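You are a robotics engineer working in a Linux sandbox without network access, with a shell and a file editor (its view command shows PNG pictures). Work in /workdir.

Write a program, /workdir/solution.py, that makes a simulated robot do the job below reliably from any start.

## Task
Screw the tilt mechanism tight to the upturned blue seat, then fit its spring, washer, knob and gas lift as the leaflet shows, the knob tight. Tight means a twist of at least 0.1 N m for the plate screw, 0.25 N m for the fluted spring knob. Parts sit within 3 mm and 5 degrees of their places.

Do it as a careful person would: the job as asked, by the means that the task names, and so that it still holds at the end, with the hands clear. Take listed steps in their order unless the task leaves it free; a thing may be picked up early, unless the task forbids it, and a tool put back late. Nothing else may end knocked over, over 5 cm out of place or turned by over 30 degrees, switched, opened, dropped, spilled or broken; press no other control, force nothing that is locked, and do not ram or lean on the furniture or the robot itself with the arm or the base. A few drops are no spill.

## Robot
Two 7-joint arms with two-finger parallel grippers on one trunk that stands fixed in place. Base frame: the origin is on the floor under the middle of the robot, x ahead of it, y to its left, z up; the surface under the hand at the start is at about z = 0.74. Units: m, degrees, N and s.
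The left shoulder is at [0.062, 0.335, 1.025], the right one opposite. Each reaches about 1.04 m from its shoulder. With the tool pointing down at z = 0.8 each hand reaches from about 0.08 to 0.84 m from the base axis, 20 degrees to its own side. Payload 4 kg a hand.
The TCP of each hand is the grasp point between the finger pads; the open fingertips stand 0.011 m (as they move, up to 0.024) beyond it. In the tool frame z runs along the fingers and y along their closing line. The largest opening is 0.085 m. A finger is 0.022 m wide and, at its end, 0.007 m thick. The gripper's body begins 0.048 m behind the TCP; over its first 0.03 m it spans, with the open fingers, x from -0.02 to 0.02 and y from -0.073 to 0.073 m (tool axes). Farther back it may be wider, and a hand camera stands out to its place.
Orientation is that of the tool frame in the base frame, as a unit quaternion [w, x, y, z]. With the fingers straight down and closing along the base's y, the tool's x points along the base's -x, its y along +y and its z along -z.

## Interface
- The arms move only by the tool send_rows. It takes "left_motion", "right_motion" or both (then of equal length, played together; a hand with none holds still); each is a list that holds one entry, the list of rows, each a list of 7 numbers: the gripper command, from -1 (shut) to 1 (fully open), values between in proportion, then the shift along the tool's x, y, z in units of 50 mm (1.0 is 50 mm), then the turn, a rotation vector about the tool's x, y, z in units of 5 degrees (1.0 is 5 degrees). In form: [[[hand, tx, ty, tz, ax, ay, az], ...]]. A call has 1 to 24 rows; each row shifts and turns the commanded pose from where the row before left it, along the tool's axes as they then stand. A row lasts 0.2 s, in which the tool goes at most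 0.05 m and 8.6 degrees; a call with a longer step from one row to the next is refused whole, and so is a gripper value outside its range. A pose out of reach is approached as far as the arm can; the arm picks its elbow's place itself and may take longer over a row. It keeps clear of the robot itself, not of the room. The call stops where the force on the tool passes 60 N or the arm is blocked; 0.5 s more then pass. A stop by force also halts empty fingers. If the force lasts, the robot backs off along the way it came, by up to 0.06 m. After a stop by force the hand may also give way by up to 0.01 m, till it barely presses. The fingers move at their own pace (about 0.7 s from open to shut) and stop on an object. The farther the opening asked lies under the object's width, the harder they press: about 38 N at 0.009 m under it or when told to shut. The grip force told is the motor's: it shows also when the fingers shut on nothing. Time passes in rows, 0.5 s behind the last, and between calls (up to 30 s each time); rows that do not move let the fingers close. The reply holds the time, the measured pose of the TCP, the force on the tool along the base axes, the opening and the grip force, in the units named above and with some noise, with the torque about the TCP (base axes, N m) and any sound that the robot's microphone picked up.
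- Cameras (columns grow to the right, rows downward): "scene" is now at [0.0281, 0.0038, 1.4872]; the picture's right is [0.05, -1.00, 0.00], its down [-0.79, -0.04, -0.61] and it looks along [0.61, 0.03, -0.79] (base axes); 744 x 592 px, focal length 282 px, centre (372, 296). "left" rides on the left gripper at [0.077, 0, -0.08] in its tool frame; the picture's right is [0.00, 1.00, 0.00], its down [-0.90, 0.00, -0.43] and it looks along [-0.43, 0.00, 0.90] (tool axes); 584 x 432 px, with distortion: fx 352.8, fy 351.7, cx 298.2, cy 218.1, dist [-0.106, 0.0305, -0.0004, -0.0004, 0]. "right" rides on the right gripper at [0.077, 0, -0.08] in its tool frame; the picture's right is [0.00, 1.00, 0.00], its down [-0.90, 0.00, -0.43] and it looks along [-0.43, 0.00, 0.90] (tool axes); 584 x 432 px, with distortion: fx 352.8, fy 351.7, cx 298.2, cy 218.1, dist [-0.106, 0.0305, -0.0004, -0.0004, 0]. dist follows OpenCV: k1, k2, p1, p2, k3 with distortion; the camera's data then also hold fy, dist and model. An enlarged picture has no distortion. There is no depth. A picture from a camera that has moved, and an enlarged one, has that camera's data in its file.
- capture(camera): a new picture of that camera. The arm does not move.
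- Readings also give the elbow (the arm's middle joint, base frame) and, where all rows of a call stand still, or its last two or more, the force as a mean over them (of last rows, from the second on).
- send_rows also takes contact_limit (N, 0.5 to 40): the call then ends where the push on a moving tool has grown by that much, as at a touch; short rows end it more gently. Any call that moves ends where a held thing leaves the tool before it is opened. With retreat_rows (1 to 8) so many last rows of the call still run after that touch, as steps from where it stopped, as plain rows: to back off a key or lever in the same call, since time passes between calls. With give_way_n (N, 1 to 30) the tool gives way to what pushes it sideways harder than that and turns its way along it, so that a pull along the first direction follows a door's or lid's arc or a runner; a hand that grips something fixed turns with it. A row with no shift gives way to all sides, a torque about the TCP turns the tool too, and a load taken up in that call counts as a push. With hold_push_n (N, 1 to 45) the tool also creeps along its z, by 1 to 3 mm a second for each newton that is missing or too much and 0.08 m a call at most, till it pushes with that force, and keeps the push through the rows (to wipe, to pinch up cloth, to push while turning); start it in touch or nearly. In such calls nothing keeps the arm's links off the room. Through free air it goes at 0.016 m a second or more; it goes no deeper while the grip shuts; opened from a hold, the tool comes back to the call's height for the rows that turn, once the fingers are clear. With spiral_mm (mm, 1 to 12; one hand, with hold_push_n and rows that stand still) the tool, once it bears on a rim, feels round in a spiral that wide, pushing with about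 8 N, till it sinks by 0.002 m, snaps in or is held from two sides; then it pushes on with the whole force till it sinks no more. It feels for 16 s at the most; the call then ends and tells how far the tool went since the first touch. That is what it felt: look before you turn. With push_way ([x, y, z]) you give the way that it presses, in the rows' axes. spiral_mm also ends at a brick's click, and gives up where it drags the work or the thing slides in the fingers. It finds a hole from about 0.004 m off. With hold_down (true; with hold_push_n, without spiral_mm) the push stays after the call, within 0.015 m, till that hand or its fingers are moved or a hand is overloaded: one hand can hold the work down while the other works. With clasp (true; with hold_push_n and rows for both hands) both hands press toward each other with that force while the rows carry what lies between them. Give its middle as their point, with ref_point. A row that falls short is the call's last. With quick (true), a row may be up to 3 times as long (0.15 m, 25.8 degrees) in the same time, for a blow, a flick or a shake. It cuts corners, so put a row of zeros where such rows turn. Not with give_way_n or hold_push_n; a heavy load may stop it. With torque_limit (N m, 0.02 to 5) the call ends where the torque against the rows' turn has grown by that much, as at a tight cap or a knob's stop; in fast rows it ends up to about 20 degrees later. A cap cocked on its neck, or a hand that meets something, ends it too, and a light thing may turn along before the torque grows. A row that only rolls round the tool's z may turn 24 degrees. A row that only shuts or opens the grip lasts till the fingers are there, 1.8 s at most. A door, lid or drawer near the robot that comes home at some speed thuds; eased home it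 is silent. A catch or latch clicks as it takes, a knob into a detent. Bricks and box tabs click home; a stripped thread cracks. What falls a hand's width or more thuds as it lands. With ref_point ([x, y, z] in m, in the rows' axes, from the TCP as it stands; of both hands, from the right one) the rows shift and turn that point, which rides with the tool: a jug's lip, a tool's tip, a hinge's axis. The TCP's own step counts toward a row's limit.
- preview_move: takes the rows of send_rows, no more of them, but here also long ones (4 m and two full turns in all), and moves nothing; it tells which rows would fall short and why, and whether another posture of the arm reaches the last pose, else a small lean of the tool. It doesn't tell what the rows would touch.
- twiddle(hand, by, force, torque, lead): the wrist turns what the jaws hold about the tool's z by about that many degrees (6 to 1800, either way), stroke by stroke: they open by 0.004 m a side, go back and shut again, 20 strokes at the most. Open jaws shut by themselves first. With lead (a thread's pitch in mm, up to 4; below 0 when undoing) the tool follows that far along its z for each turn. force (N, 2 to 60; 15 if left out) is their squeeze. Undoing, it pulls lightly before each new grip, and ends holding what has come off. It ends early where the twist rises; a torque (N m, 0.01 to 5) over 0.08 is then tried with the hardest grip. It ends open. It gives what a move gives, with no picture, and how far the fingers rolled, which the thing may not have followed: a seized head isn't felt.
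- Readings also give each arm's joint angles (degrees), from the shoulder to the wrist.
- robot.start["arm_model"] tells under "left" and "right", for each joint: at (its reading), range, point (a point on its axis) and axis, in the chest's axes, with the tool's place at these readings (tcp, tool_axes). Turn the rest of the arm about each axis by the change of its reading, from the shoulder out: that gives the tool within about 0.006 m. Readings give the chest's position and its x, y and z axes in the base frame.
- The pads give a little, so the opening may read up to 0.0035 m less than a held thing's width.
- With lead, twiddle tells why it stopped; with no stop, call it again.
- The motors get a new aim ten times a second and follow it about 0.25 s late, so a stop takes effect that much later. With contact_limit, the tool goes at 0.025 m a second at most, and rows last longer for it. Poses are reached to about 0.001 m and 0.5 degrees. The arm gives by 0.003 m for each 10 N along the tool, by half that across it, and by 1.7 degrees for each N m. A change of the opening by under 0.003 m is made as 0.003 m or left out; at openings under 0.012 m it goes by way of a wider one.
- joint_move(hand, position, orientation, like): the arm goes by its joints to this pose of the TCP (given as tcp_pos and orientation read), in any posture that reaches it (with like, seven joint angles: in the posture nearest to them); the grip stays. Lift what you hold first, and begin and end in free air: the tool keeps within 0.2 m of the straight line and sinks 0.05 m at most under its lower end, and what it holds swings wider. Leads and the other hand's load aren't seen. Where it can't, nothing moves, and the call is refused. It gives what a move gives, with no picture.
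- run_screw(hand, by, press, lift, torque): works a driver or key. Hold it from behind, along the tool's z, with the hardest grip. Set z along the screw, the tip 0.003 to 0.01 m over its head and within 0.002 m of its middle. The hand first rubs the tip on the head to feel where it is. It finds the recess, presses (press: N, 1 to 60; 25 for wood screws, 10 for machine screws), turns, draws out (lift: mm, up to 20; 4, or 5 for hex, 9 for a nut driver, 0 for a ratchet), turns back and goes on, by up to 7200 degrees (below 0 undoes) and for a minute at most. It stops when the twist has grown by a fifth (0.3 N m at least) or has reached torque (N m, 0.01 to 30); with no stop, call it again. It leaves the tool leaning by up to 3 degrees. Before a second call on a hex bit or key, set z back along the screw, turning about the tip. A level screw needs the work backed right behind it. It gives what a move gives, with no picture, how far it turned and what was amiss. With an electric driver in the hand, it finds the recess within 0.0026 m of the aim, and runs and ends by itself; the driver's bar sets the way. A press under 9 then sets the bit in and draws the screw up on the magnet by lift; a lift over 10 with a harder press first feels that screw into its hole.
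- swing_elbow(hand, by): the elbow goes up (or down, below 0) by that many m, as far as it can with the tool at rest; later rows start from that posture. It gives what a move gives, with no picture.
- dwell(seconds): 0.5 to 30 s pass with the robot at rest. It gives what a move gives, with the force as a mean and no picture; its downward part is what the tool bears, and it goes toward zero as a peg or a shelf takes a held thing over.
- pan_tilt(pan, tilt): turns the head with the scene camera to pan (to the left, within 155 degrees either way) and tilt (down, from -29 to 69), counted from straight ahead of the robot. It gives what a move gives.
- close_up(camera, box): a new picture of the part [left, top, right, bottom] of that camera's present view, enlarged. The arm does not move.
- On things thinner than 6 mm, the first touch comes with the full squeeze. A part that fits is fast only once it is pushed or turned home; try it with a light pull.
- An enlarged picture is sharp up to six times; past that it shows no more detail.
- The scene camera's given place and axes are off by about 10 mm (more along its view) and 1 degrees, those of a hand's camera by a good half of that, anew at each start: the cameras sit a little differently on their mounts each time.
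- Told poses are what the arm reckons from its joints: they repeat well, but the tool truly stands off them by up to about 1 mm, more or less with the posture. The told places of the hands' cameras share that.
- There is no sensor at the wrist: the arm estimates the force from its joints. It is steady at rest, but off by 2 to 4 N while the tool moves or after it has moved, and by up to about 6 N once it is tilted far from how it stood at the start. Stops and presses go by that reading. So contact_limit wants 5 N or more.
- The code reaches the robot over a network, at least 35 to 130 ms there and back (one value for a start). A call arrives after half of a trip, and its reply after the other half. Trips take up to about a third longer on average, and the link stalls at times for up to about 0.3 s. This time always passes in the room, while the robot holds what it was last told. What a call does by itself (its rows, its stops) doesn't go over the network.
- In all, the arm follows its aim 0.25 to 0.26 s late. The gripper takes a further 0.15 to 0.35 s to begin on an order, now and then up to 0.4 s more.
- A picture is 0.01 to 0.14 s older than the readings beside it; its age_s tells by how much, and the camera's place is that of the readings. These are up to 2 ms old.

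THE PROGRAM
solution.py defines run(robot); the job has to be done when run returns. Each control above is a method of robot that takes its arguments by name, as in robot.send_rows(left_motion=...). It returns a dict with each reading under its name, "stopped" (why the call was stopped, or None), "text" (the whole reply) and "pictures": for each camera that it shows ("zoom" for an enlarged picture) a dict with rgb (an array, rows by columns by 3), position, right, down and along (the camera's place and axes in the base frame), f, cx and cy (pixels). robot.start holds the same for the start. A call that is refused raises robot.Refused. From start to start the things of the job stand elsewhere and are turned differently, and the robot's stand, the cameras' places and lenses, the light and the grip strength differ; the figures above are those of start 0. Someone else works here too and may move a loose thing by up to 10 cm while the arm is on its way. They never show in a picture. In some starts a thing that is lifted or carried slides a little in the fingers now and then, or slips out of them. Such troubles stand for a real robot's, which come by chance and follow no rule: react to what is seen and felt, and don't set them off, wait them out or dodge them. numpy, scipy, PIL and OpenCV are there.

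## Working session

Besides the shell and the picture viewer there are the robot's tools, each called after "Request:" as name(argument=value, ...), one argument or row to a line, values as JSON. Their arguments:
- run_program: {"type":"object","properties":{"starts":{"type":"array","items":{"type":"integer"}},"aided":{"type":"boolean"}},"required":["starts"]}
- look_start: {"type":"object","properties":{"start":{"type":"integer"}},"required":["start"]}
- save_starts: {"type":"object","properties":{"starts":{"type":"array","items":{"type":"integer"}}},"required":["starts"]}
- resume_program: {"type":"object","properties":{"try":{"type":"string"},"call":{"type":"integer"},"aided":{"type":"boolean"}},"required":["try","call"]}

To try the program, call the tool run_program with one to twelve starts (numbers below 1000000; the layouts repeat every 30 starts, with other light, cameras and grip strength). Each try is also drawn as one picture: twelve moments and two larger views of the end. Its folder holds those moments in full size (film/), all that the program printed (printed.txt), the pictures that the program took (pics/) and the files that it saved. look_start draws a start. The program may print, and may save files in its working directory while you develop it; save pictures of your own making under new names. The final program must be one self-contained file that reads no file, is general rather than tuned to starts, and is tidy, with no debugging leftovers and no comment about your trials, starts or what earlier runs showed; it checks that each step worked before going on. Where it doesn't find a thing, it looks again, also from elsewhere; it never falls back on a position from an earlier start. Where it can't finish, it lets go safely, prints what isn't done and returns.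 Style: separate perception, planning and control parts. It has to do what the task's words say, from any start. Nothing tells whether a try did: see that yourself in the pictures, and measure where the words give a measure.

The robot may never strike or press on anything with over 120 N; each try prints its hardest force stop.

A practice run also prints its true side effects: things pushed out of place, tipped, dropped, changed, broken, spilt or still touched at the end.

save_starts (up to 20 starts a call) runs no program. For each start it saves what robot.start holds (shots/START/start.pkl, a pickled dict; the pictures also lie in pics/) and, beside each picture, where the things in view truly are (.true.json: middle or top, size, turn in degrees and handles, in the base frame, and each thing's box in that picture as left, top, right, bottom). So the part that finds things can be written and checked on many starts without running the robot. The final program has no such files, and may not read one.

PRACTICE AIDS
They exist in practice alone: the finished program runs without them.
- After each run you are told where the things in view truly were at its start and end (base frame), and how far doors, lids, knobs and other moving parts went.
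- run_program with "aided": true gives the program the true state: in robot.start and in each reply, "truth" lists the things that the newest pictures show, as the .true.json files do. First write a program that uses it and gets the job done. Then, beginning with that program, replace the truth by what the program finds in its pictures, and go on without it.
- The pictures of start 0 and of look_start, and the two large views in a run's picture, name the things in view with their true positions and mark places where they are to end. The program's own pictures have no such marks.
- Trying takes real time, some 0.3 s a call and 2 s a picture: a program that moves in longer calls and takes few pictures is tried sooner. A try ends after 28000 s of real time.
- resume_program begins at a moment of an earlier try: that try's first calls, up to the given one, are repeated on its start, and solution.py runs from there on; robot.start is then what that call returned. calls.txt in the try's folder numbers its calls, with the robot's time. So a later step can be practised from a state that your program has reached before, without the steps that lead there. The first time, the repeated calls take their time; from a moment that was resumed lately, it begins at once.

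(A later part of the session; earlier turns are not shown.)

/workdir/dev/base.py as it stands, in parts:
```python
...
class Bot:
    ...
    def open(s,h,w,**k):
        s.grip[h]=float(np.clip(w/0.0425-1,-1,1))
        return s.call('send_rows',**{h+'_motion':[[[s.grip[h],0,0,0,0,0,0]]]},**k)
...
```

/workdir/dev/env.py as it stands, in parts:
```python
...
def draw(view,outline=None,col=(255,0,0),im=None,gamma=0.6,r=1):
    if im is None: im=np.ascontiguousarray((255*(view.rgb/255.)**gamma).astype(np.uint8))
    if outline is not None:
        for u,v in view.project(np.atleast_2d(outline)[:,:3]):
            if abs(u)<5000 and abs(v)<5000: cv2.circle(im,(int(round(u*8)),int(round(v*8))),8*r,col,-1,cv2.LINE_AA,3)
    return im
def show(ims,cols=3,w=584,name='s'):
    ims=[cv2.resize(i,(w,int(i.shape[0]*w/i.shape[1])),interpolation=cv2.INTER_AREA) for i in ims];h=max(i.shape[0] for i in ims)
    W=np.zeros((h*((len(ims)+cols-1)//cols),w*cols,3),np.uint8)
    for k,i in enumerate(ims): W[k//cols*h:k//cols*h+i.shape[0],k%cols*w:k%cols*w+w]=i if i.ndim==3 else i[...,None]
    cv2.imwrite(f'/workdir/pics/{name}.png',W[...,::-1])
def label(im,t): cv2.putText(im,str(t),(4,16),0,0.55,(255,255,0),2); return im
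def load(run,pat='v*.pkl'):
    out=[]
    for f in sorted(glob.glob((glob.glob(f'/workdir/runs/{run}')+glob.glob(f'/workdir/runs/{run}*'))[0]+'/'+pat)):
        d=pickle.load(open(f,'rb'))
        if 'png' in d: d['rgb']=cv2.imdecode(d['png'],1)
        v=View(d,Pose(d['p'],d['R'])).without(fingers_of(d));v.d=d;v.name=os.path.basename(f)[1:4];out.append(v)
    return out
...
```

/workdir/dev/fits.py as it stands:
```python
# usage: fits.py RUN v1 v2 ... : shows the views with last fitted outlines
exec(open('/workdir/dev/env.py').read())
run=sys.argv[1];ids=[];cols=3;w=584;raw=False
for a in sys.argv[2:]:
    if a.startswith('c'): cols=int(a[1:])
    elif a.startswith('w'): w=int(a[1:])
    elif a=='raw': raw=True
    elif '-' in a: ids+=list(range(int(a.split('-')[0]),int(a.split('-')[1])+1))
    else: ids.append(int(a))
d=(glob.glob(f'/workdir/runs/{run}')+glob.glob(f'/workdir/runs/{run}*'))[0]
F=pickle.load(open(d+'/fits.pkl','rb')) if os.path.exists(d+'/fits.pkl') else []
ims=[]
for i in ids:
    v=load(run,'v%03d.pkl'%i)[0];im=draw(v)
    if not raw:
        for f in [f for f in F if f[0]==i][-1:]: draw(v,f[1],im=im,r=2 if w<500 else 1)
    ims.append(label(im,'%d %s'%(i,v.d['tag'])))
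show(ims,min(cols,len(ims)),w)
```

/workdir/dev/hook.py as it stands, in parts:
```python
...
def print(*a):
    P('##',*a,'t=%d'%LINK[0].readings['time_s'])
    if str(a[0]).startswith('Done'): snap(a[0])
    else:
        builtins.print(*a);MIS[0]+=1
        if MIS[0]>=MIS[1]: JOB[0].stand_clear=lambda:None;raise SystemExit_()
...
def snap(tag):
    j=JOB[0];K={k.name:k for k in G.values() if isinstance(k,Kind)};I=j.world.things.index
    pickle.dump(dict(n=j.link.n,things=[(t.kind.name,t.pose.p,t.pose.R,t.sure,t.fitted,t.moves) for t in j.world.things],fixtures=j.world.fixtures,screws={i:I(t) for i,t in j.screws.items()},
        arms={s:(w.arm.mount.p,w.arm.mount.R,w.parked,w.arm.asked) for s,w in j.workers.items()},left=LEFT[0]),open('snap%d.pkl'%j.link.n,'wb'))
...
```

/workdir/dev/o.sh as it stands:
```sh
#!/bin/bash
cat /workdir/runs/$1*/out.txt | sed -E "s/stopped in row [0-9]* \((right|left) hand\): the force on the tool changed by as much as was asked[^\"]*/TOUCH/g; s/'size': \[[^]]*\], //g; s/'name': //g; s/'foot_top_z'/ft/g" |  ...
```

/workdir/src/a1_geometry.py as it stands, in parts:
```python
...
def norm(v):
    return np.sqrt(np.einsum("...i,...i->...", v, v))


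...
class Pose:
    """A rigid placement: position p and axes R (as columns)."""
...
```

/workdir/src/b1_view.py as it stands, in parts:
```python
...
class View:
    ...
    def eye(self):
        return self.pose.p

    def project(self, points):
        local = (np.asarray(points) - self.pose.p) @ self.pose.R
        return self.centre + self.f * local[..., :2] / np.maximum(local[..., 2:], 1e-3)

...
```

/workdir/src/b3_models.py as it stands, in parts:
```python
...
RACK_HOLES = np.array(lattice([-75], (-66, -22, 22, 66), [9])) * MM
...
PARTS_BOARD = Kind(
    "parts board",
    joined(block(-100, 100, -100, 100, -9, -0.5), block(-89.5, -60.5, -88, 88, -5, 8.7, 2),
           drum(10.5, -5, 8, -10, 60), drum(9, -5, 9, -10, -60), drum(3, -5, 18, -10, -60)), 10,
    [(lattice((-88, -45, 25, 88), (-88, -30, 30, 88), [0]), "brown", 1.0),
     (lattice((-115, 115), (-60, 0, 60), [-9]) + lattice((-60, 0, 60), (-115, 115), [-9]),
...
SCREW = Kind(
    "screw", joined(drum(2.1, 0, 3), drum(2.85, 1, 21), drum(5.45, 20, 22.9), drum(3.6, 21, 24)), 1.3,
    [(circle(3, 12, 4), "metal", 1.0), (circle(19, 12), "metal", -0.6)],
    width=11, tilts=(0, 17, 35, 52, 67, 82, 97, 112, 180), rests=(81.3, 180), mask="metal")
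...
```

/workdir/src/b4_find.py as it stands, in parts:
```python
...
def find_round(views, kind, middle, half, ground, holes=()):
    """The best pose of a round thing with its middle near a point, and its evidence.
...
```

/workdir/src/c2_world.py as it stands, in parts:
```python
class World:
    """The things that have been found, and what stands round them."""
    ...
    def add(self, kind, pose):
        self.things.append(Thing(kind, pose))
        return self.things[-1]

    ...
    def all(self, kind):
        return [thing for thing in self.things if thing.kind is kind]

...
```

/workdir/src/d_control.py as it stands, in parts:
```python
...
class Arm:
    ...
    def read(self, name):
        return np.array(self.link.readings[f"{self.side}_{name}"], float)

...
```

View /workdir/pics/s.png

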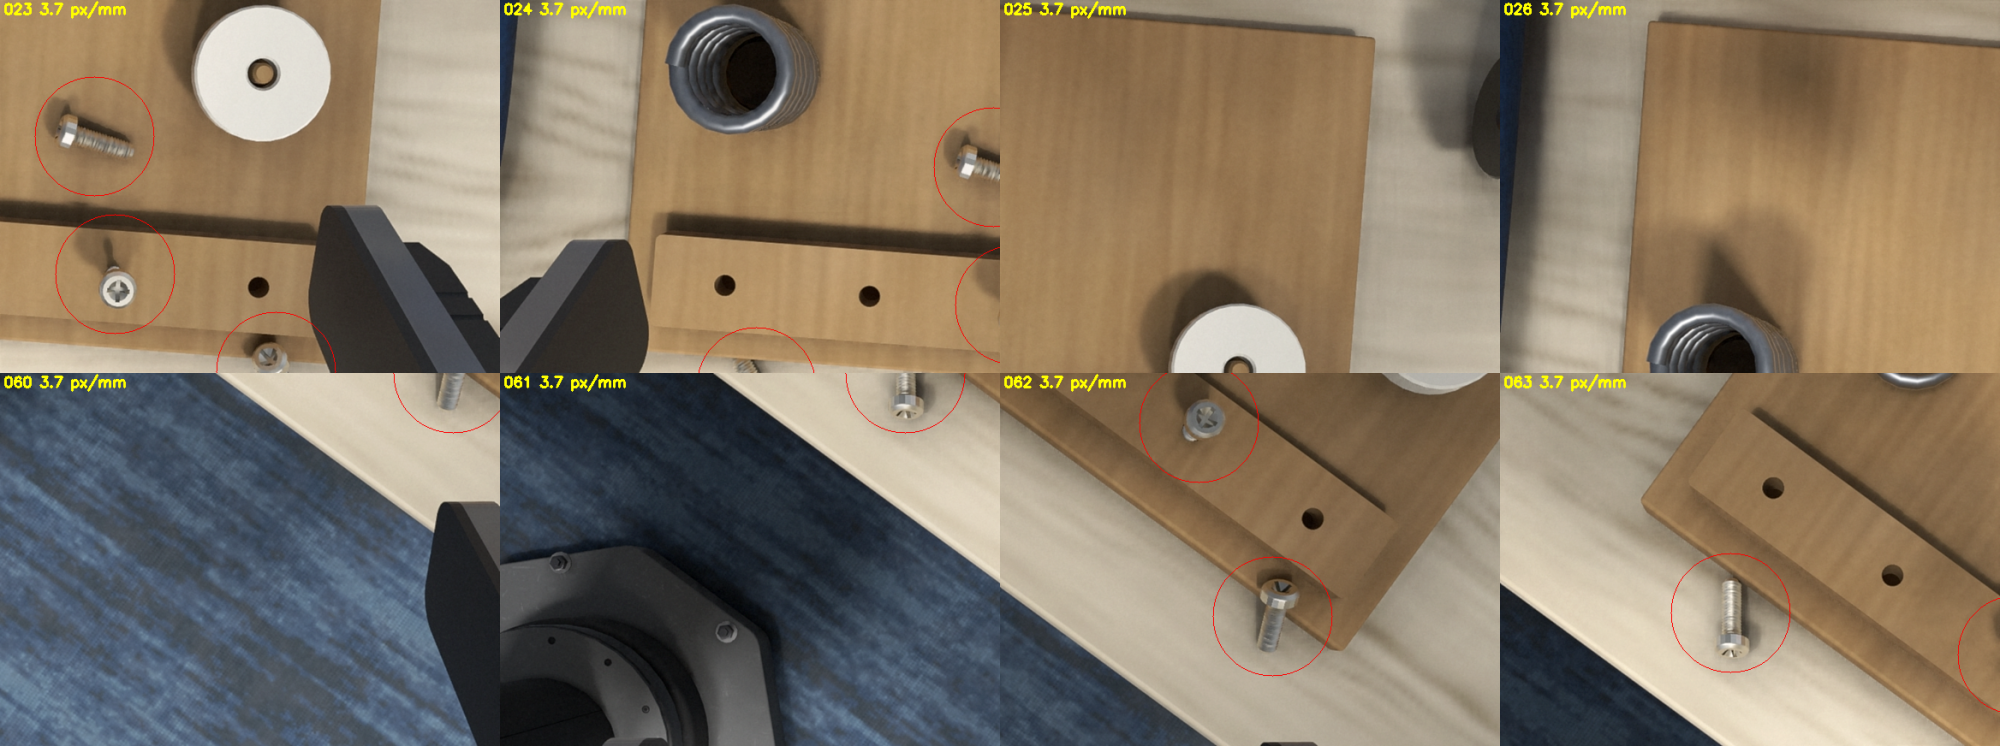

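```bash
cd /workdir; for s in 22 0; do echo == $s; dev/o.sh 033_start$s 150 | awk '/Done: finding the small/{f=1} f' | grep -v "near screw_height\|joint_move right\|joint_move left\|round knob\|round washer\|lower to\|near pick\|near find_hole" | head -100; done
```

```text
== 22
415 ## Done: finding the small parts. t=465
415 plan right screw [502.8 -356.9 761.0] final cost 0.2 1 0 w [11.0]
428  took screw op [10.8] off [0.0 -0.4 -0.1] F [-0.3  0.2  0.7]
438  held screw v69-69 foot [0.2 0.4 -0.2] turn 1.0 q 0.63 err [0.9 0.2 -0.6] tilt 1/1
445   insert False taps 1  -3.4 foot-mouth [-0.0 -0.8 12.1]
453  held screw v72-72 foot [-0.0 0.2 -0.1] turn 1.2 q 0.64 err [1.2 0.1 -0.4] tilt 1/1
461   insert True taps 1  -8.6 foot-mouth [0.2 -0.5 -8.6]
472 screw 3 [-11.9]
472 plan left screw [503.3 -224.9 761.2] final cost 0.6 -16 -15 w [11.0]
486  took screw op [10.8] off [0.4 0.2 -0.3] F [ 0.6 -1.1  2. ]
496  held screw v78-78 foot [-1.6 0.3 0.0] turn 3.3 q 0.59 err [-0.3 -0.6 -0.3] tilt 3/4
502   insert True taps 1  -8.0 foot-mouth [-0.0 -0.3 -8.0]
513 screw 0 [-13.1]
513 plan right screw [541.9 -300.5 753.0] final cost 3.0 -46 35 w [11.0]
527  took screw op [10.5] off [0.1 -0.0 0.2] F [0.  1.3 1. ]
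538  held screw v84-84 foot [0.6 0.4 -0.3] turn 0.6 q 0.65 err [1.3 -0.1 0.5] tilt 0/0
544   insert True taps 1  -7.5 foot-mouth [-0.3 0.6 -7.5]
560 screw 1 [-11.1]
560 plan right screw [646.8 -406.1 744.6] rest cost 1.0 9 9 w [11.0]
573  took screw op [10.8] off [-1.0 -0.2 0.2] F [-0.6  0.6  0.6]
594 round screw v88-90 [592.4 -437.2 744.6] from [1.2 1.0 0.9] q 0.29 err [-0.6 -1.2 0.6] tilt 81/81
594 plan right screw [592.4 -437.2 744.6] final cost 3.0 -46 35 w [11.0]
608  took screw op [10.5] off [-0.4 0.0 0.5] F [-0.6 -0.8 -1.1]
614    send_rows stopped in row 14 (right hand): the held thing left the tool; the commanded pose is now the measured one []
614 ## Mishap: the right arm was stopped: stopped in row 14 (right hand): the held thing left the tool; the commanded pose is now the measured one. t=
629 round screw v92-94 [594.2 137.2 800.3] from [3.9 2.1 -0.1] q 0.52 err [-0.8 0.2 -0.7] tilt 72/73
629 plan left screw [594.2 137.2 800.3] final cost 3.6 -19 53 w [11.0]
644  took screw op [10.8] off [0.6 -0.0 1.0] F [-1.7 -1.9  5.1]
652  held screw v98-98 foot [1.9 -0.4 -0.3] turn 3.1 q 0.50 err [0.0 -1.1 0.1] tilt 3/3
659   insert True taps 1  -7.7 foot-mouth [-0.2 -0.4 -7.7]
669 screw 2 [-11.8]
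681 level electric driver v101-102 [755.3 -249.0 746.0] -1.2 q 0.66 err [-0.7 -1.0 -42.5] tilt 0/0
686  near take_standing v103-103 [-1.0 -0.2 0.5] q 0.68
691  took electric driver op [43.2] off [-0.1 -0.1 -0.5] F [ 0.  -0.7 -0.1]
697  near: no views
697 screw 0 None
709  flat v104-105 [0.1 0.6 0.0] -0.06 q 0.87
717  near: no views
717 screw 0 None
730  flat v106-107 [-0.1 0.1 0.0] 0.10 q 0.89
738  near: no views
738 screw 0 None
751  flat v108-109 [0.1 0.4 0.0] 0.06 q 0.89
760  near: no views
760 screw 0 None
772  flat v110-111 [-0.1 -0.3 0.0] -0.12 q 0.91
780  near: no views
780 screw 0 None
793  flat v112-113 [-0.1 -0.4 0.0] -0.01 q 0.79
802  near: no views
802 screw 0 None
814  flat v114-115 [0.1 0.3 0.0] 0.07 q 0.83
822  near: no views
822 screw 0 None
835  flat v116-117 [-0.1 0.1 0.0] 0.02 q 0.89
844  near: no views
844 screw 0 None
856  flat v118-119 [-0.0 0.2 0.0] 0.06 q 0.90
866  near: no views
866 screw 0 None
866 ## Mishap: the driver does not tighten the screw. t=1127
890  flat v120-121 [0.0 -0.2 0.0] -0.05 q 0.88
901 level electric driver v122-123 [673.4 -252.9 820.2] 2.1 q 0.21 err [-176.6 -11.9 143.7] tilt 0/116
907 level electric driver v124-125 [677.8 -287.1 820.2] 12.3 q 0.22 err [-172.2 -46.1 143.7] tilt 0/116
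913 level electric driver v126-127 [660.6 -250.0 820.2] -0.7 q 0.20 err [-189.4 -9.0 143.7] tilt 0/116
920 level electric driver v128-129 [677.8 -281.7 820.2] 9.5 q 0.19 no truth
920 ## Mishap: the electric driver was not found. t=1186
926 level electric driver v130-131 [673.0 -253.0 820.2] 10.1 q 0.20 err [-177.0 -12.0 143.7] tilt 0/116
933 level electric driver v132-133 [678.6 -287.6 820.2] 7.3 q 0.22 err [-171.4 -46.6 143.7] tilt 0/116
940 level electric driver v134-135 [676.1 -283.8 820.2] 1.1 q 0.20 err [-173.9 -42.8 143.7] tilt 0/116
947 level electric driver v136-137 [677.9 -281.4 820.2] 7.9 q 0.20 no truth
947 ## Mishap: the electric driver was not found. t=1203
947 ## Gave up: the electric driver was not found. Not done: screwing the mechanism tight; fitting the spring; fitting the washer; fitting the knob; t
== 0
282 ## Done: finding the small parts. t=324
282 plan right screw [548.0 -474.9 743.1] rest cost 1.1 -6 -6 w [6.0]
296  took screw op [4.6] off [0.1 0.7 -0.4] F [ 1.8 -0.3 -0.2]
317 round screw v66-68 [636.9 -522.0 742.6] from [0.9 0.6 2.9] q 0.45 err [-1.1 -0.0 -1.4] tilt 81/82
317 plan right screw [636.9 -522.0 742.6] final cost 3.0 -46 35 w [11.0]
330  took screw op [10.9] off [-0.5 0.2 0.4] F [ 1.6 -0.5  0.4]
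341  held screw v72-72 foot [-0.0 -1.9 -0.1] turn 3.9 q 0.48 err [0.0 0.1 0.6] tilt 4/1
352   insert False taps 1  1.1 foot-mouth [0.0 -0.3 12.3]
364  flat v73-74 [-1.1 -2.3 0.0] 0.03 q 0.72
377  held screw v77-77 foot [0.0 -0.2 -0.2] turn 1.3 q 0.51 err [0.5 -0.2 1.2] tilt 5/2
405   insert True taps 6  1.1 1.0 1.2 1.0 1.0 -7.3 foot-mouth [-1.7 -1.3 -7.4]
415 screw 3 [-13.4]
424  flat v80-81 [-1.5 -2.7 0.0] -0.13 q 0.73
424 plan right screw [472.3 -362.9 748.4] rest cost 1.4 -4 29 w [11.0]
439  took screw op [10.9] off [-0.1 0.3 0.0] F [2.5 0.4 1.1]
464 round screw v83-85 [532.8 -535.2 742.7] from [-0.3 -1.5 2.8] q 0.38 err [-1.2 -0.2 -1.3] tilt 81/81
464 plan right screw [532.8 -535.2 742.7] final cost 3.6 40 -41 w [11.0]
477  took screw op [10.5] off [0.4 0.1 0.4] F [ 1.3 -0.5  1.9]
491  held screw v89-89 foot [5.2 1.4 -2.7] turn 16.0 q 0.53 err [3.3 0.5 -2.7] tilt 16/1
491 ## Mishap: the right arm finds no way. t=586
514 round screw v90-92 [533.2 -534.8 743.3] from [2.9 -1.7 2.2] q 0.42 err [-0.8 0.2 -0.7] tilt 81/81
514 plan right screw [533.2 -534.8 743.3] final cost 3.9 -54 27 w [11.0]
527  took screw op [10.5] off [-0.7 0.0 0.1] F [ 3.  -0.3  1. ]
533   refused joint_move was refused: it found no way there; nothing moved
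533 ## Mishap: joint_move was refused: it found no way there; nothing moved. t=641
554 round screw v94-96 [532.2 -535.2 742.8] from [-0.5 -0.7 2.7] q 0.42 err [-0.8 -0.2 -1.2] tilt 81/81
554 plan right screw [532.2 -535.2 742.8] final cost 4.4 -40 41 w [11.0]
567  took screw op [10.5] off [0.6 0.1 0.7] F [ 2.3 -0.1  0.6]
573   refused joint_move was refused: it found no way there; nothing moved
573 ## Mishap: joint_move was refused: it found no way there; nothing moved. t=685
595 round screw v98-100 [532.6 -534.4 743.1] from [1.0 -0.2 2.4] q 0.43 err [-0.4 -0.4 -0.9] tilt 81/81
595 plan right screw [532.6 -534.4 743.1] final cost 4.8 46 -35 w [11.0]
608  took screw op [10.5] off [-0.0 0.4 -0.2] F [ 2.6 -0.1  1.5]
619  held screw v104-104 foot [-1.3 -3.7 -3.3] turn 11.8 q 0.49 err [0.3 -1.9 -4.1] tilt 12/1
625   insert False taps 1  -2.8 foot-mouth [-0.5 1.0 12.3]
632  held screw v107-107 foot [-0.3 -0.0 0.3] turn 0.7 q 0.56 err [0.4 -1.6 -3.1] tilt 12/0
664   insert False taps 7  -1.0 -0.8 -0.9 -0.7 -1.2 -1.7 -1.6 foot-mouth [1.0 -1.6 11.8]
671  held screw v110-110 foot [-0.2 -0.2 0.5] turn 0.9 q 0.56 err [-0.3 -1.5 -3.0] tilt 13/0
698   insert False taps 7  -1.5 -1.4 -1.1 -1.2 -1.5 -2.0 -2.2 foot-mouth [1.1 -1.8 12.2]
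705  held screw v113-113 foot [-0.2 0.2 0.2] turn 1.1 q 0.51 err [-0.5 -1.8 -2.5] tilt 13/1
780   insert True taps 16  -3.9 -4.3 -3.9 -4.1 -4.1 -4.7 -4.3 -4.2 -4.1 -3.9 -4.1 -3.8 -3.9 -4.1 -4.8 -7.0 foot-mouth [-2.1 -3.5 -7.0]
792 screw 0 [-10.4]
802  flat v116-117 [-4.2 8.8 0.0] 0.55 q 0.61
802 plan right screw [514.4 -475.9 742.7] rest cost 1.6 9 9 w [11.0]
819  took screw op [10.9] off [0.0 1.8 1.2] F [2.6 2.5 2.6]
840 round screw v119-121 [575.8 -507.3 743.1] from [1.3 -0.2 2.4] q 0.42 err [-0.2 -0.3 -0.9] tilt 81/82
840 plan right screw [575.8 -507.3 743.1] final cost 3.1 -46 35 w [11.0]
850  took screw op [10.5] off [-0.2 -0.3 -0.1] F [2.1 0.5 1.1]
861  held screw v125-125 foot [-0.3 -1.8 0.4] turn 4.2 q 0.55 err [0.3 -2.9 0.9] tilt 4/1
867   insert True taps 1  -8.8 foot-mouth [0.0 -0.1 -8.8]
879 screw 1 [-11.0]
889  flat v128-129 [-6.1 -5.0 0.0] -0.53 q 0.65
889 plan right screw [467.5 -453.9 742.7] rest cost 3.3 0 0 w [24.5]
905  took screw op [24.5] off [0.4 -0.5 1.0] F [1. 0. 2.]
926 round screw v131-133 [636.8 -521.3 743.0] from [0.1 -0.6 2.5] q 0.45 err [-1.2 -0.3 -1.0] tilt 81/81
926 plan right screw [636.8 -521.3 743.0] final cost 3.0 -46 35 w [11.0]
939  took screw op [10.5] off [0.1 0.1 0.5] F [2.3 0.5 3. ]
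949  held screw v137-137 foot [0.1 -0.1 0.3] turn 3.8 q 0.63 err [0.4 0.1 0.5] tilt 4/1
955   insert False taps 1  -2.9 foot-mouth [0.1 0.2 11.8]
962  held screw v140-140 foot [0.0 -0.1 0.2] turn 1.5 q 0.62 err [0.5 -0.8 0.6] tilt 5/1
975   insert True taps 3  -3.0 -3.2 -7.8 foot-mouth [1.0 1.7 -7.8]
991 screw 2 [-12.6]
1001  flat v143-144 [-1.3 -1.2 0.0] 0.48 q 0.87
1012 level electric driver v145-146 [759.0 -324.5 746.0] -2.4 q 0.68 err [1.0 -0.5 -42.5] tilt 0/0
1018  near take_standing v147-147 [0.5 -0.2 0.3] q 0.69
1023 ## Mishap: the electric driver was missed. t=1242
1035 level electric driver v148-149 [761.9 -324.6 746.8] -3.2 q 0.68 err [0.9 0.4 -41.7] tilt 0/1
1041  near take_standing v150-150 [-1.7 -0.6 0.1] q 0.69
1048  took electric driver op [44.4] off [-0.1 -0.7 0.2] F [1.9 0.5 1.4]
1057 screw 0 None
1070  flat v153-154 [0.0 -0.3 0.0] -0.08 q 0.85
1080 screw 0 None
1093  flat v157-158 [-0.0 -0.0 0.0] 0.07 q 0.85
1104 screw 0 None
1116  flat v161-162 [0.0 0.2 0.0] -0.11 q 0.88
1127 screw 0 None
1141  flat v165-166 [0.1 0.1 0.0] 0.19 q 0.86
1152 screw 0 None
1165  flat v169-170 [0.0 -0.3 0.0] -0.13 q 0.83
1176 screw 0 None
1189  flat v173-174 [-0.2 -0.1 0.0] 0.02 q 0.88
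1200 screw 0 None
1212  flat v177-178 [0.1 -0.2 0.0] 0.05 q 0.86
1223 screw 0 None
1236  flat v181-182 [-0.1 0.4 0.0] 0.02 q 0.87
1247 screw 0 [-4.6]
1248  held electric driver v185-185 foot [-0.2 0.5 0.3] turn 0.3 q 0.63 err [-3.6 -0.2 -41.0] tilt 0/3
1260   drive False seat [([0.648, -0.037, 0.767], -90.0)]
1260 ## Mishap: the driver does not tighten the screw. t=1592
1287  flat v186-187 [-5.4 9.1 0.0] 0.27 q 0.51
1299 level electric driver v188-189 [730.5 -327.5 771.1] 7.7 q 0.37 err [-24.5 -1.5 -17.4] tilt 0/2
1306 level electric driver v190-191 [735.3 -327.6 771.1] 0.5 q 0.37 err [-19.7 -1.6 -17.4] tilt 0/2
1312 level electric driver v192-193 [744.4 -324.5 771.1] -7.5 q 0.30 err [-10.6 1.5 -17.4] tilt 0/2
1320 level electric driver v194-195 [743.9 -324.3 771.1] -6.8 q 0.31 err [-11.1 1.7 -17.4] tilt 0/2
1320 ## Mishap: the electric driver was not found. t=1665
1320 ## Gave up: the electric driver was not found. Not done: screwing the mechanism tight; fitting the spring; fitting the washer; fitting the knob; 
```

```bash
cd /workdir; dev/o.sh 033_start0 150 | grep "near screw_height\|near find_hole\|^[0-9]* mount\| flat" | sed -n '1,2p;8,36p'; python3 dev/fits.py 033_start0 78 79 114 115 126 127 151 152 147 c3 w480
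```

```text
6 mount [-0.1 3.3 -2.6] 0.90
17 mount [5.6 2.7 -11.7] 0.69
364  flat v73-74 [-1.1 -2.3 0.0] 0.03 q 0.72
376  near find_hole v75-76 [1.4 2.3 -0.0] q 0.65
415  near screw_height v78-79 [-0.8 -1.5 -1.4] q 0.77
424  flat v80-81 [-1.5 -2.7 0.0] -0.13 q 0.73
490  near find_hole v87-88 [0.7 1.1 0.0] q 0.68
618  near find_hole v102-103 [0.6 1.2 0.0] q 0.68
631  near find_hole v105-106 [0.7 1.1 0.0] q 0.66
670  near find_hole v108-109 [0.7 1.2 0.0] q 0.67
704  near find_hole v111-112 [0.2 1.3 0.0] q 0.71
792  near screw_height v114-115 [3.4 -9.0 1.6] q 0.67
802  flat v116-117 [-4.2 8.8 0.0] 0.55 q 0.61
860  near find_hole v123-124 [1.4 0.6 -0.0] q 0.58
879  near screw_height v126-127 [5.2 4.3 1.0] q 0.78
889  flat v128-129 [-6.1 -5.0 0.0] -0.53 q 0.65
948  near find_hole v135-136 [1.5 0.9 0.0] q 0.64
961  near find_hole v138-139 [1.2 0.5 -0.0] q 0.64
991  near screw_height v141-142 [2.2 2.1 -0.6] q 0.76
1001  flat v143-144 [-1.3 -1.2 0.0] 0.48 q 0.87
1057  near screw_height v151-152 [5.0 -1.6 -8.7] q 0.32
1070  flat v153-154 [0.0 -0.3 0.0] -0.08 q 0.85
1080  near screw_height v155-156 [4.1 -1.6 -8.5] q 0.32
1093  flat v157-158 [-0.0 -0.0 0.0] 0.07 q 0.85
1104  near screw_height v159-160 [3.9 -1.5 -7.8] q 0.32
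1116  flat v161-162 [0.0 0.2 0.0] -0.11 q 0.88
1127  near screw_height v163-164 [-4.3 -1.7 0.6] q 0.31
1141  flat v165-166 [0.1 0.1 0.0] 0.19 q 0.86
1152  near screw_height v167-168 [-4.3 -4.2 -3.2] q 0.40
1165  flat v169-170 [0.0 -0.3 0.0] -0.13 q 0.83
1176  near screw_height v171-172 [-6.1 -5.9 -4.6] q 0.32
```

View /workdir/pics/s.png

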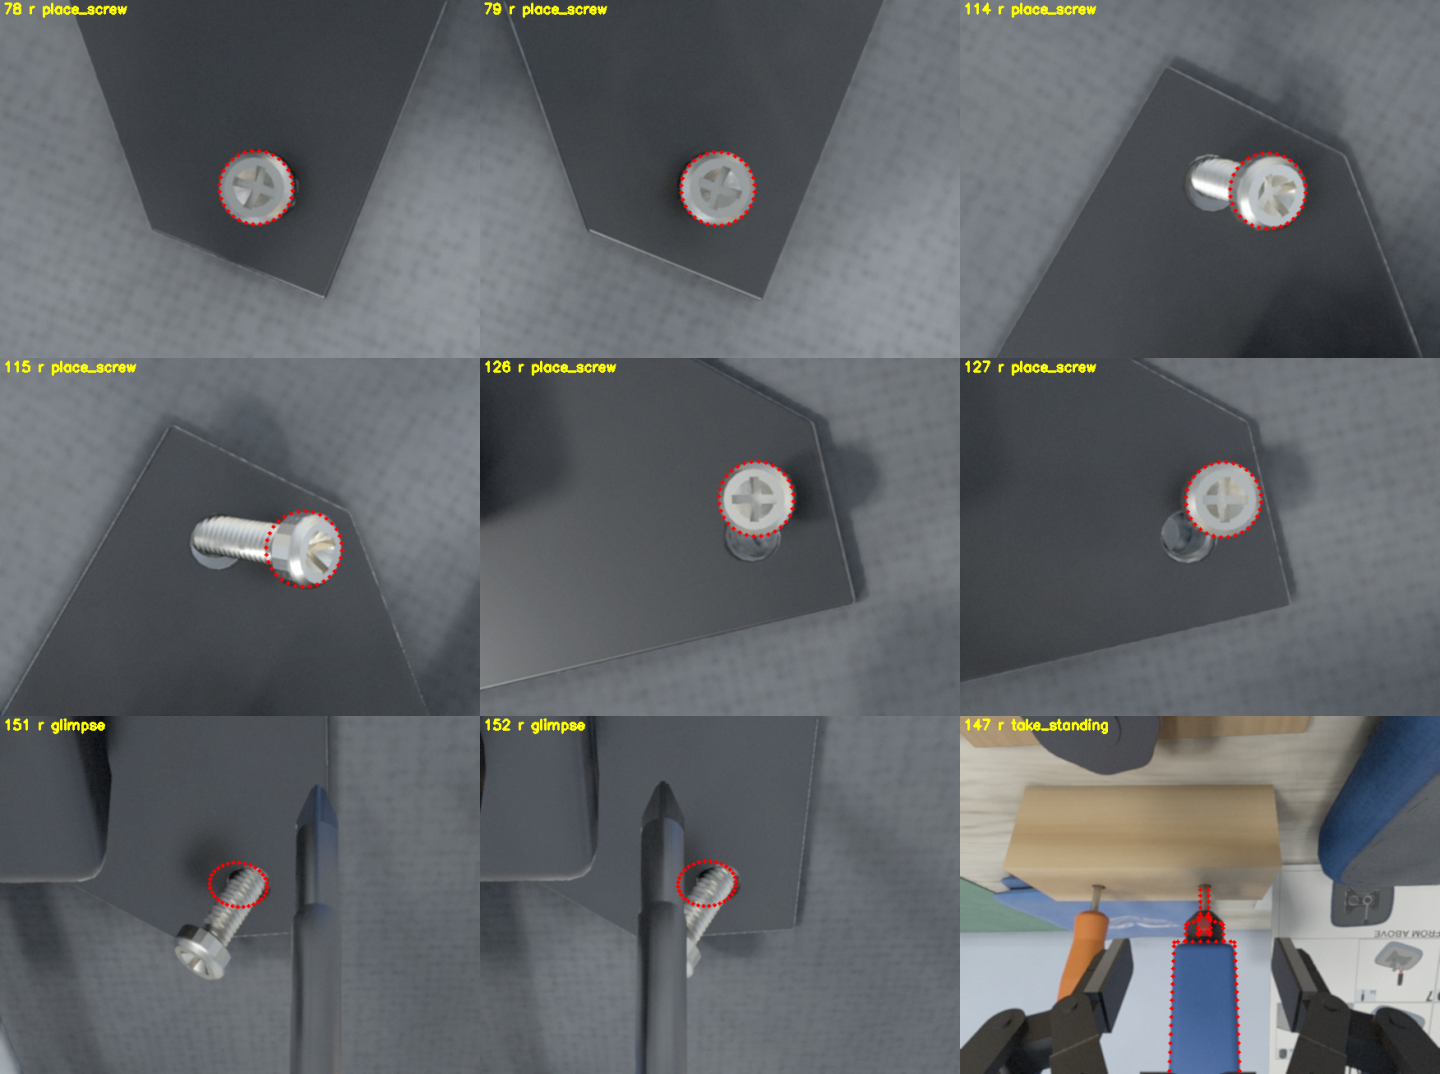

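```bash
cd /workdir; python3 - <<'E'
exec(open('/workdir/dev/env.py').read())
for n in (78,114,126,128,141,143,151,186):
    v=load('033_start0','v%03d.pkl'%n)[0]
    print(n,v.eye.round(3),[(t['name'][:9],t['centre'],t.get('tilt'),t.get('yaw')) for t in v.d['truth'] if t['name'] in('plate screw','small tilt mechanism','blue task seat')])
E
sed -n '/^86[0-9] /p;/^87[0-2] /p' runs/033_start0/trace.txt | cut -c1-170; sed -n '/^101[8-9] /p;/^102[0-5] /p' runs/033_start0/trace.txt | cut -c1-170
```

```text
78 [ 0.593 -0.157  0.956] [('blue task', [0.648, -0.037, 0.767], 0, -90.0), ('small til', [0.688, -0.038, 0.844], 0, -90.0), ('plate scr', [0.473, -0.363, 0.75], 114, 166.0), ('plate scr', [0.515, -0.475, 0.744], 82, 64.0), ('plate scr', [0.576, -0.125, 0.795], 0, -177.0), ('plate scr', [0.469, -0.454, 0.744], 81, -148.0)]
114 [0.719 0.018 0.987] [('blue task', [0.648, -0.037, 0.767], 0, -90.0), ('small til', [0.687, -0.038, 0.844], 0, -90.0), ('plate scr', [0.699, 0.045, 0.802], 37, 155.0), ('plate scr', [0.515, -0.475, 0.744], 82, 64.0), ('plate scr', [0.576, -0.125, 0.795], 0, -177.0), ('plate scr', [0.469, -0.454, 0.744], 81, -148.0)]
126 [ 0.755 -0.132  0.957] [('blue task', [0.648, -0.037, 0.767], 0, -90.0), ('small til', [0.687, -0.038, 0.844], 0, -90.0), ('plate scr', [0.699, 0.045, 0.802], 34, 153.0), ('plate scr', [0.723, -0.121, 0.797], 3, 167.0), ('plate scr', [0.576, -0.125, 0.795], 0, -177.0), ('plate scr', [0.469, -0.454, 0.744], 81, -148.0)]
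128 [0.6   0.052 0.965] [('blue task', [0.648, -0.037, 0.767], 0, -90.0), ('small til', [0.687, -0.038, 0.844], 0, -90.0), ('plate scr', [0.699, 0.045, 0.802], 34, 153.0), ('plate scr', [0.723, -0.121, 0.797], 3, 167.0), ('plate scr', [0.576, -0.125, 0.795], 0, -177.0), ('plate scr', [0.469, -0.454, 0.744], 81, -148.0)]
141 [0.601 0.012 0.957] [('blue task', [0.648, -0.037, 0.767], 0, -90.0), ('small til', [0.687, -0.038, 0.844], 0, -90.0), ('plate scr', [0.699, 0.045, 0.802], 34, 153.0), ('plate scr', [0.723, -0.121, 0.797], 3, 167.0), ('plate scr', [0.576, -0.125, 0.795], 0, -177.0), ('plate scr', [0.598, 0.05, 0.795], 0, -125.0)]
143 [0.597 0.048 0.965] [('blue task', [0.648, -0.037, 0.767], 0, -90.0), ('small til', [0.687, -0.038, 0.844], 0, -90.0), ('plate scr', [0.699, 0.045, 0.802], 34, 153.0), ('plate scr', [0.723, -0.121, 0.797], 3, 167.0), ('plate scr', [0.576, -0.125, 0.795], 0, -177.0), ('plate scr', [0.598, 0.05, 0.795], 0, -125.0)]
151 [0.529 0.064 0.967] [('blue task', [0.648, -0.037, 0.767], 0, -90.0), ('small til', [0.687, -0.038, 0.844], 0, -90.0), ('plate scr', [0.699, 0.045, 0.802], 34, 153.0), ('plate scr', [0.723, -0.121, 0.797], 3, 167.0), ('plate scr', [0.576, -0.125, 0.795], 0, -177.0), ('plate scr', [0.598, 0.05, 0.795], 0, -125.0)]
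186 [0.601 0.038 0.965] [('blue task', [0.648, -0.037, 0.767], 0, -90.0), ('small til', [0.687, -0.038, 0.844], 0, -90.0), ('plate scr', [0.698, 0.05, 0.795], 0, -168.0), ('plate scr', [0.723, -0.121, 0.797], 3, 167.0), ('plate scr', [0.576, -0.125, 0.795], 0, -177.0), ('plate scr', [0.598, 0.05, 0.795], 0, -125.0)]
864 1050.0 send_rows r 2  [716.6 -139.0 847.2] F [1.2, 0.6, 0.9] T [-0.38, 0.08, 0.17] op [10.5] 
865 1051.0 send_rows r 2  [716.0 -139.1 845.7] F [1.4, 1.6, 0.9] T [-0.62, 0.14, 0.27] op [10.5] 
866 1052.0 send_rows r 2  [716.2 -139.7 836.3] F [1.0, 0.2, 1.1] T [-0.45, 0.04, 0.18] op [10.5] 
867 1055.1 send_rows r 13 {'contact_limit': 5.0} [716.4 -139.6 825.4] F [0.3, 0.1, 0.5] T [-0.34, -0.07, 0.28] op [10.5] 
868 1056.5 send_rows r 1  [716.3 -139.7 826.4] F [0.5, 1.3, 0.3] T [-0.44, 0.0, 0.34] op [20.3] 
869 1057.9 send_rows r 4  [715.8 -139.0 861.3] F [-0.4, 1.0, 0.3] T [-0.43, -0.28, -0.01] op [20.3] 
870 1059.5 send_rows r 1  [715.9 -139.3 861.4] F [-0.5, 1.0, -0.6] T [-0.28, -0.3, 0.0] op [85.1] 
1019 1237.3 send_rows r 1  [685.2 -322.2 882.6] F [2.9, 0.2, 0.6] T [-0.53, 0.17, 0.2] op [70.3] 
1020 1238.7 send_rows r 4  [730.1 -323.3 882.7] F [1.9, 0.3, 1.2] T [-0.66, 0.27, 0.09] op [70.3] 
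1021 1239.7 send_rows r 2  [743.1 -324.1 882.5] F [2.7, 0.0, 0.8] T [-0.63, 0.41, 0.09] op [70.3] 
1022 1240.8 send_rows r 3 {'contact_limit': 9} [754.7 -324.6 883.2] F [1.3, -0.5, -0.7] T [-0.63, -0.03, 0.22] op [70.3] 
1023 1242.7 send_rows r 1  [754.6 -324.6 883.3] F [1.1, -0.5, -0.5] T [-0.63, -0.08, 0.19] op [47.3] 
1024 1243.9 send_rows r 1  [755.0 -324.2 883.2] F [2.4, 1.0, 0.3] T [-0.76, 0.12, 0.21] op [70.0] 
1025 1245.7 send_rows r 6  [684.5 -322.7 902.5] F [1.5, -0.4, 0.6] T [-0.54, 0.21, 0.06] op [70.0] 
```

```bash
cd /workdir; nproc; free -g | head -2; ls runs/033_start3/*.pkl | grep snap; ls -d runs/022* runs/03[0-2]*; cat dev/snap.py; cat > dev/d1.py <<'E'
# builds the set of examined screw triples
exec(open('/workdir/dev/env.py').read())
import re
from multiprocessing import Pool
K={k.name:k for k in list(globals().values()) if isinstance(k,Kind)}
def world_of(run,n):
    fs=sorted(glob.glob(f'/workdir/runs/{run}/snap*.pkl'),key=lambda f:int(re.findall(r'snap(\d+)',f)[0]))
    if not fs: return None
    d=pickle.load(open(fs[min(1,len(fs)-1)],'rb'));w=World()
    for nm,p,R,a,b,c in d['things'][:5]: w.add(K[nm],Pose(p,R))
    w.fixtures=d['fixtures'];return w
def cases(pattern,kind='screw'):
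    out=[]
    for dd in sorted(glob.glob('/workdir/runs/'+pattern)):
        run=os.path.basename(dd)
        if not os.path.exists(dd+'/out.txt'): continue
        for m in re.finditer(r'^(\d+) round %s v(\d+)-(\d+)'%kind,open(dd+'/out.txt').read(),re.M):
            out.append((run,int(m[1]),int(m[2]),int(m[3])))
    return out
def views_of(c): return [load(c[0],'v%03d.pkl'%i)[0] for i in range(c[2],c[3]+1)]
E
python3 - <<'E'
exec(open('/workdir/dev/d1.py').read())
C=cases('0[23]*');print(len(C),collections.Counter(c[0] for c in C))
E
```

```text
2
               total        used        free      shared  buff/cache   available
Mem:               3           0           3           0           0           3
runs/033_start3/snap154.pkl
runs/033_start3/snap319.pkl
runs/033_start3/snap69.pkl
runs/022_start0
runs/022_start13
runs/022_start19
runs/022_start20
runs/022_start23
runs/022_start25
runs/022_start28
runs/022_start3
runs/022_start7
runs/022_start9
runs/030_start22
runs/031_start22
runs/032_start22
exec(open('/workdir/dev/env.py').read())
def from_snap(f):
    import glob
    d=pickle.load(open(glob.glob('/workdir/runs/'+f)[0],'rb'));K={k.name:k for k in globals().values() if isinstance(k,Kind)};w=World()
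    for n,p,R,a,b,c in d['things']: t=w.add(K[n],Pose(p,R));t.sure,t.fitted,t.tries=a,b,c
    w.fixtures=d['fixtures'];return w,d
ST=pickle.load(open('/workdir/shots/0/start.pkl','rb'))
CH=Pose(ST['chest position'],np.array(ST['chest axes']).T)
RE={s:Reach(Kinematics(ST['arm_model'][s],CH)) for s in('left','right')}
150 Counter({'029_start22': 33, '033_start28': 19, '033_start0': 16, '033_start13': 14, '033_start9': 13, '033_start25': 12, '027_start22': 10, '033_start3': 10, '033_start20': 8, '033_start22': 6, '031_start22': 5, '028_start22': 4})
```

```bash
cd /workdir; head -12 runs/022_start3/out.txt 2>/dev/null | cut -c1-200; python3 - <<'E'
exec(open('/workdir/dev/d1.py').read())
V=load('022_start3');print([(v.name,v.d['tag']) for v in V][:60]);print(V[-1].d.keys())
E
cat dev/g5.py | head -40
```

```text
True
True
jm [-129.3241] 30.79012740362984 [-7.  0. 20. 90. -5. 81. 27.]
park right n 17 t 20.7 [ 0.4004 -0.47    1.14  ] F [ 0.2 -0.5  0.2] T [ 0.11  0.06 -0.05] op 0.0853 0.1 J [-24   1   3  90  -5  81  27]
jm [-211.3033] 30.182642792487258 [-7.  0. 19. 90. -5. 81. 27.]
park left n 20 t 29.4 [0.4    0.4702 1.14  ] F [-0.1  0.6 -0.1] T [ 0.1  -0.11 -0.01] op 0.0853 0.1 J [-13   0  13  90  -5  81  27]
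survey right n 28 t 32.8 [ 0.4804 -0.2156  0.9724] F [-0.1 -1.3  0.6] T [ 0.28 -0.05  0.  ] op 0.0853 0.0 J [ 12   9 -10 118  21  32 -39]
survey right n 30 t 34.6 [ 0.4803 -0.376   0.9725] F [-0.3  0.9 -0.9] T [-0.09  0.02  0.  ] op 0.0853 0.1 J [-16   6  -7 121  -6  28  14]
survey right n 32 t 36.3 [ 0.579  -0.3054  0.9717] F [-0.6 -0.2  0. ] T [ 0.16 -0.13 -0.11] op 0.0853 0.0 J [  0  18  -5 106   6  32  -8]
plate screw right n 36 t 40.4 [ 0.4299 -0.2042  0.8038] F [-0.1 -1.   1.7] T [0.36 0.01 0.09] op 0.0853 0.1 J [ 52  34  30 144   3 -20 -33]
plate screw right n 38 t 46.6 [ 0.431  -0.2529  0.8032] F [ 0.  -0.9  2.1] T [0.17 0.3  0.2 ] op 0.0853 0.0 J [-28  73 -85 145 -70 -87  60]
plate screw right n 41 t 50.1 [ 0.5063 -0.273   0.8126] F [ 0.1 -1.   1. ] T [0.23 0.06 0.15] op 0.0853 0.1 J [-36  76 -88 133 -69 -83  80]
[('001', 'scene'), ('002', 'scene'), ('003', 'scene'), ('004', 'scene'), ('005', 'scene'), ('006', 'survey'), ('007', 'survey'), ('008', 'survey'), ('009', 'plate screw'), ('010', 'plate screw'), ('011', 'plate screw'), ('012', 'plate screw'), ('013', 'plate screw'), ('014', 'plate screw'), ('015', 'plate screw'), ('016', 'plate screw'), ('017', 'tilt spring'), ('018', 'tilt spring'), ('019', 'spring washer'), ('020', 'spring washer'), ('021', 'fluted spring knob'), ('022', 'fluted spring knob'), ('023', 'driver'), ('024', 'driver'), ('025', 'mech'), ('026', 'mech'), ('027', 'seat'), ('028', 'seat'), ('029', 'lift'), ('030', 'lift')]
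dict_keys(['png', 'f', 'cx', 'cy', 'p', 'R', 'tag', 'n', 'truth', 'readings', 'point', 'mount', 'rgb', 'tool', 'side', 'opening'])
exec(open('/workdir/dev/env.py').read())
ims=[]
V=load('013_start22');V2=load('012_start22');c=np.array([0.5683,0.3664,0.7486])
W=[V[8],V2[16]]
m=lambda x,v:np.vstack([ring(x[:3],x[3],48),ring(x[:3],x[4],24,1,bearing(v.eye-x[:3])-90,180),flanks(x[:3],x[3],.749+.035,x[2],v.eye,10)])
x,q=fit_outline(W,m,np.r_[c+[0,.0345,.056],.0197,.0165],[.002]*3+[.001]*2,np.array([1.5,1,.6,.4,.3])*MM,0.15);print((x-np.r_[c,0,0])*1e3,q)
ims+=[draw(v,m(x,v)) for v in W]
V=load('011_start4');c=np.array([.568,.438,.749]);W=[V[i] for i in(16,19,22,25)]
x,q=fit_outline(W,m,np.r_[c+[0,.0345,.057],.0197,.0165],[.002]*3+[.001]*2,np.array([2,1.5,1,.6])*MM,0.15);print((x-np.r_[c,0,0])*1e3,q)
ims+=[draw(v,m(x,v)) for v in W[2:]]
V=load('018');W=V[2:5]
def m(x,v):
    c=level(x,0);b=bearing(v.eye-c)
    return np.vstack([flanks(c,x[2],x[3]+.002,x[3]+.08,v.eye,20,1),ring(level(c,x[3]),x[2],20,1,b-70,140),flanks(c,x[4],.8,x[3]-.03,v.eye,10),
      flanks(c,x[5],.752,.785,v.eye,8),ring(level(c,x[6]),x[5],16,0,b-90,180),ring(level(c,x[6]),x[7],12,0,b-80,160)])
x,q=fit_outline(W,m,[.753,.314,.025,.858,.014,.024,.789,.015],[.002]*8,np.array([5,3,2,1,.6])*MM,0.15);print(x,q)
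ims+=[draw(v,m(x,v)) for v in W[::2]]
# in hand, lifted
T0=toolpose(V[4].d['readings'],'left');v=V[6];T1=toolpose(v.d['readings'],'left');f=(T1@T0.inverse())([x[0],x[1],.749]);print(f)
def m2(y,v):
    b=bearing(v.eye-y[:3]);out=[ring(y[:3],y[3],20,0,b-75,150)]
    for s in(1,-1):
        n=heading(b+s*np.degrees(np.arccos(.014/norm((v.eye-y[:3])[:2]))))
        out+=[line(y[:3]+n*y[3],y[:3]+n*y[4]+.03*UP,12),line(y[:3]+n*y[4]+.035*UP,y[:3]+n*y[5]+.075*UP,12)]
    return np.vstack(out)
y,q=fit_outline([v],m2,np.r_[f,.013,.014,.014],[.002,.002,1e-5,.001,.001,.001],np.array([3,2,1,.6,.4])*MM,0.1);print(y,q)
ims.append(draw(v,m2(y,v)))
for r,i in(('018',9),('019',1)):
    v=load(r)[i];z,q=fit_outline([v],m2,np.r_[.646,.069,.851,y[3:]],[.003,.003,.002,1e-5,.001,.001],np.array([3,2,1,.6,.4])*MM,0.1);print(z,q)
    ms=lambda x,v:np.vstack([ring(x[:3],.0195,40,0,bearing(v.eye-x[:3])-120,240),ring(x[:3],.0165,40,1,bearing(v.eye-x[:3])-110,220)])
    s,q=fit_outline([v],ms,[.646,.067,.851],[.003,.003,.002],np.array([2,1,.6,.4])*MM,0.1);print(s,q)
    ims.append(draw(v,ms(s,v),(0,255,0),draw(v,m2(z,v))))
show(ims,3,600)
```

```bash
cd /workdir; cat > dev/d2.py <<'E'
exec(open('/workdir/dev/d1.py').read())
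cv2.setNumThreads(1)
def one(c):
    V=views_of(c);w=world_of(c[0],c[1]) or world_of('031_start22',0)
    point=V[0].d['point'];holes=w.all(PARTS_BOARD)[0].pose(RACK_HOLES)
    pose,q=find_round(V,SCREW,point,[0.008,0.008,0.012],w.ground,holes)
    T=[t for v in V for t in v.d['truth'] or [] if t['name']=='plate screw']
    t=min(T,key=lambda t:norm(pose(SCREW.middle)-t['centre'])) if T else None
    return c,pose.p,pose.R,q,t,point
if __name__=='__main__':
    C=cases('03[13]*')+cases('02[78]*')
    with Pool(2) as p: R=p.map(one,C,1)
    pickle.dump(R,open('/workdir/dev/screws.pkl','wb'))
E
export OMP_NUM_THREADS=1 OPENBLAS_NUM_THREADS=1; time python3 dev/d2.py; python3 - <<'E'
exec(open('/workdir/dev/d1.py').read())
R=pickle.load(open('/workdir/dev/screws.pkl','rb'));ims=[]
good=[r for r in R if r[4] and norm(Pose(r[1],r[2])(SCREW.middle)-r[4]['centre'])<0.004]
print(len(R),len(good))
for c,p,Rm,q,t,pt in sorted(good,key=lambda r:r[3])[:24]:
    v=views_of(c)[1];u=v.project(Pose(p,Rm)(SCREW.middle));im=draw(v,gamma=0.9)
    ims.append(label(cv2.getRectSubPix(im,(260,260),tuple(map(float,u))),'%s %d q%.2f'%(c[0][-2:],c[2],q)))
show(ims,6,260)
E
```

```text
multiprocessing.pool.RemoteTraceback: 
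"""
Traceback (most recent call last):
  File "/workdir/dev/d2.py", line 5, in one
    point=V[0].d['point'];holes=w.all(PARTS_BOARD)[0].pose(RACK_HOLES)
                                ^^^^^
AttributeError: 'NoneType' object has no attribute 'all'
"""

The above exception was the direct cause of the following exception:

Traceback (most recent call last):
  File "/workdir/dev/d2.py", line 12, in <module>
    with Pool(2) as p: R=p.map(one,C,1)
                         ~~~~~^^^^^^^^^
AttributeError: 'NoneType' object has no attribute 'all'

real	2m22.496s
user	4m36.311s
sys	0m4.722s
Traceback (most recent call last):
  File "<stdin>", line 2, in <module>
FileNotFoundError: [Errno 2] No such file or directory: '/workdir/dev/screws.pkl'
```

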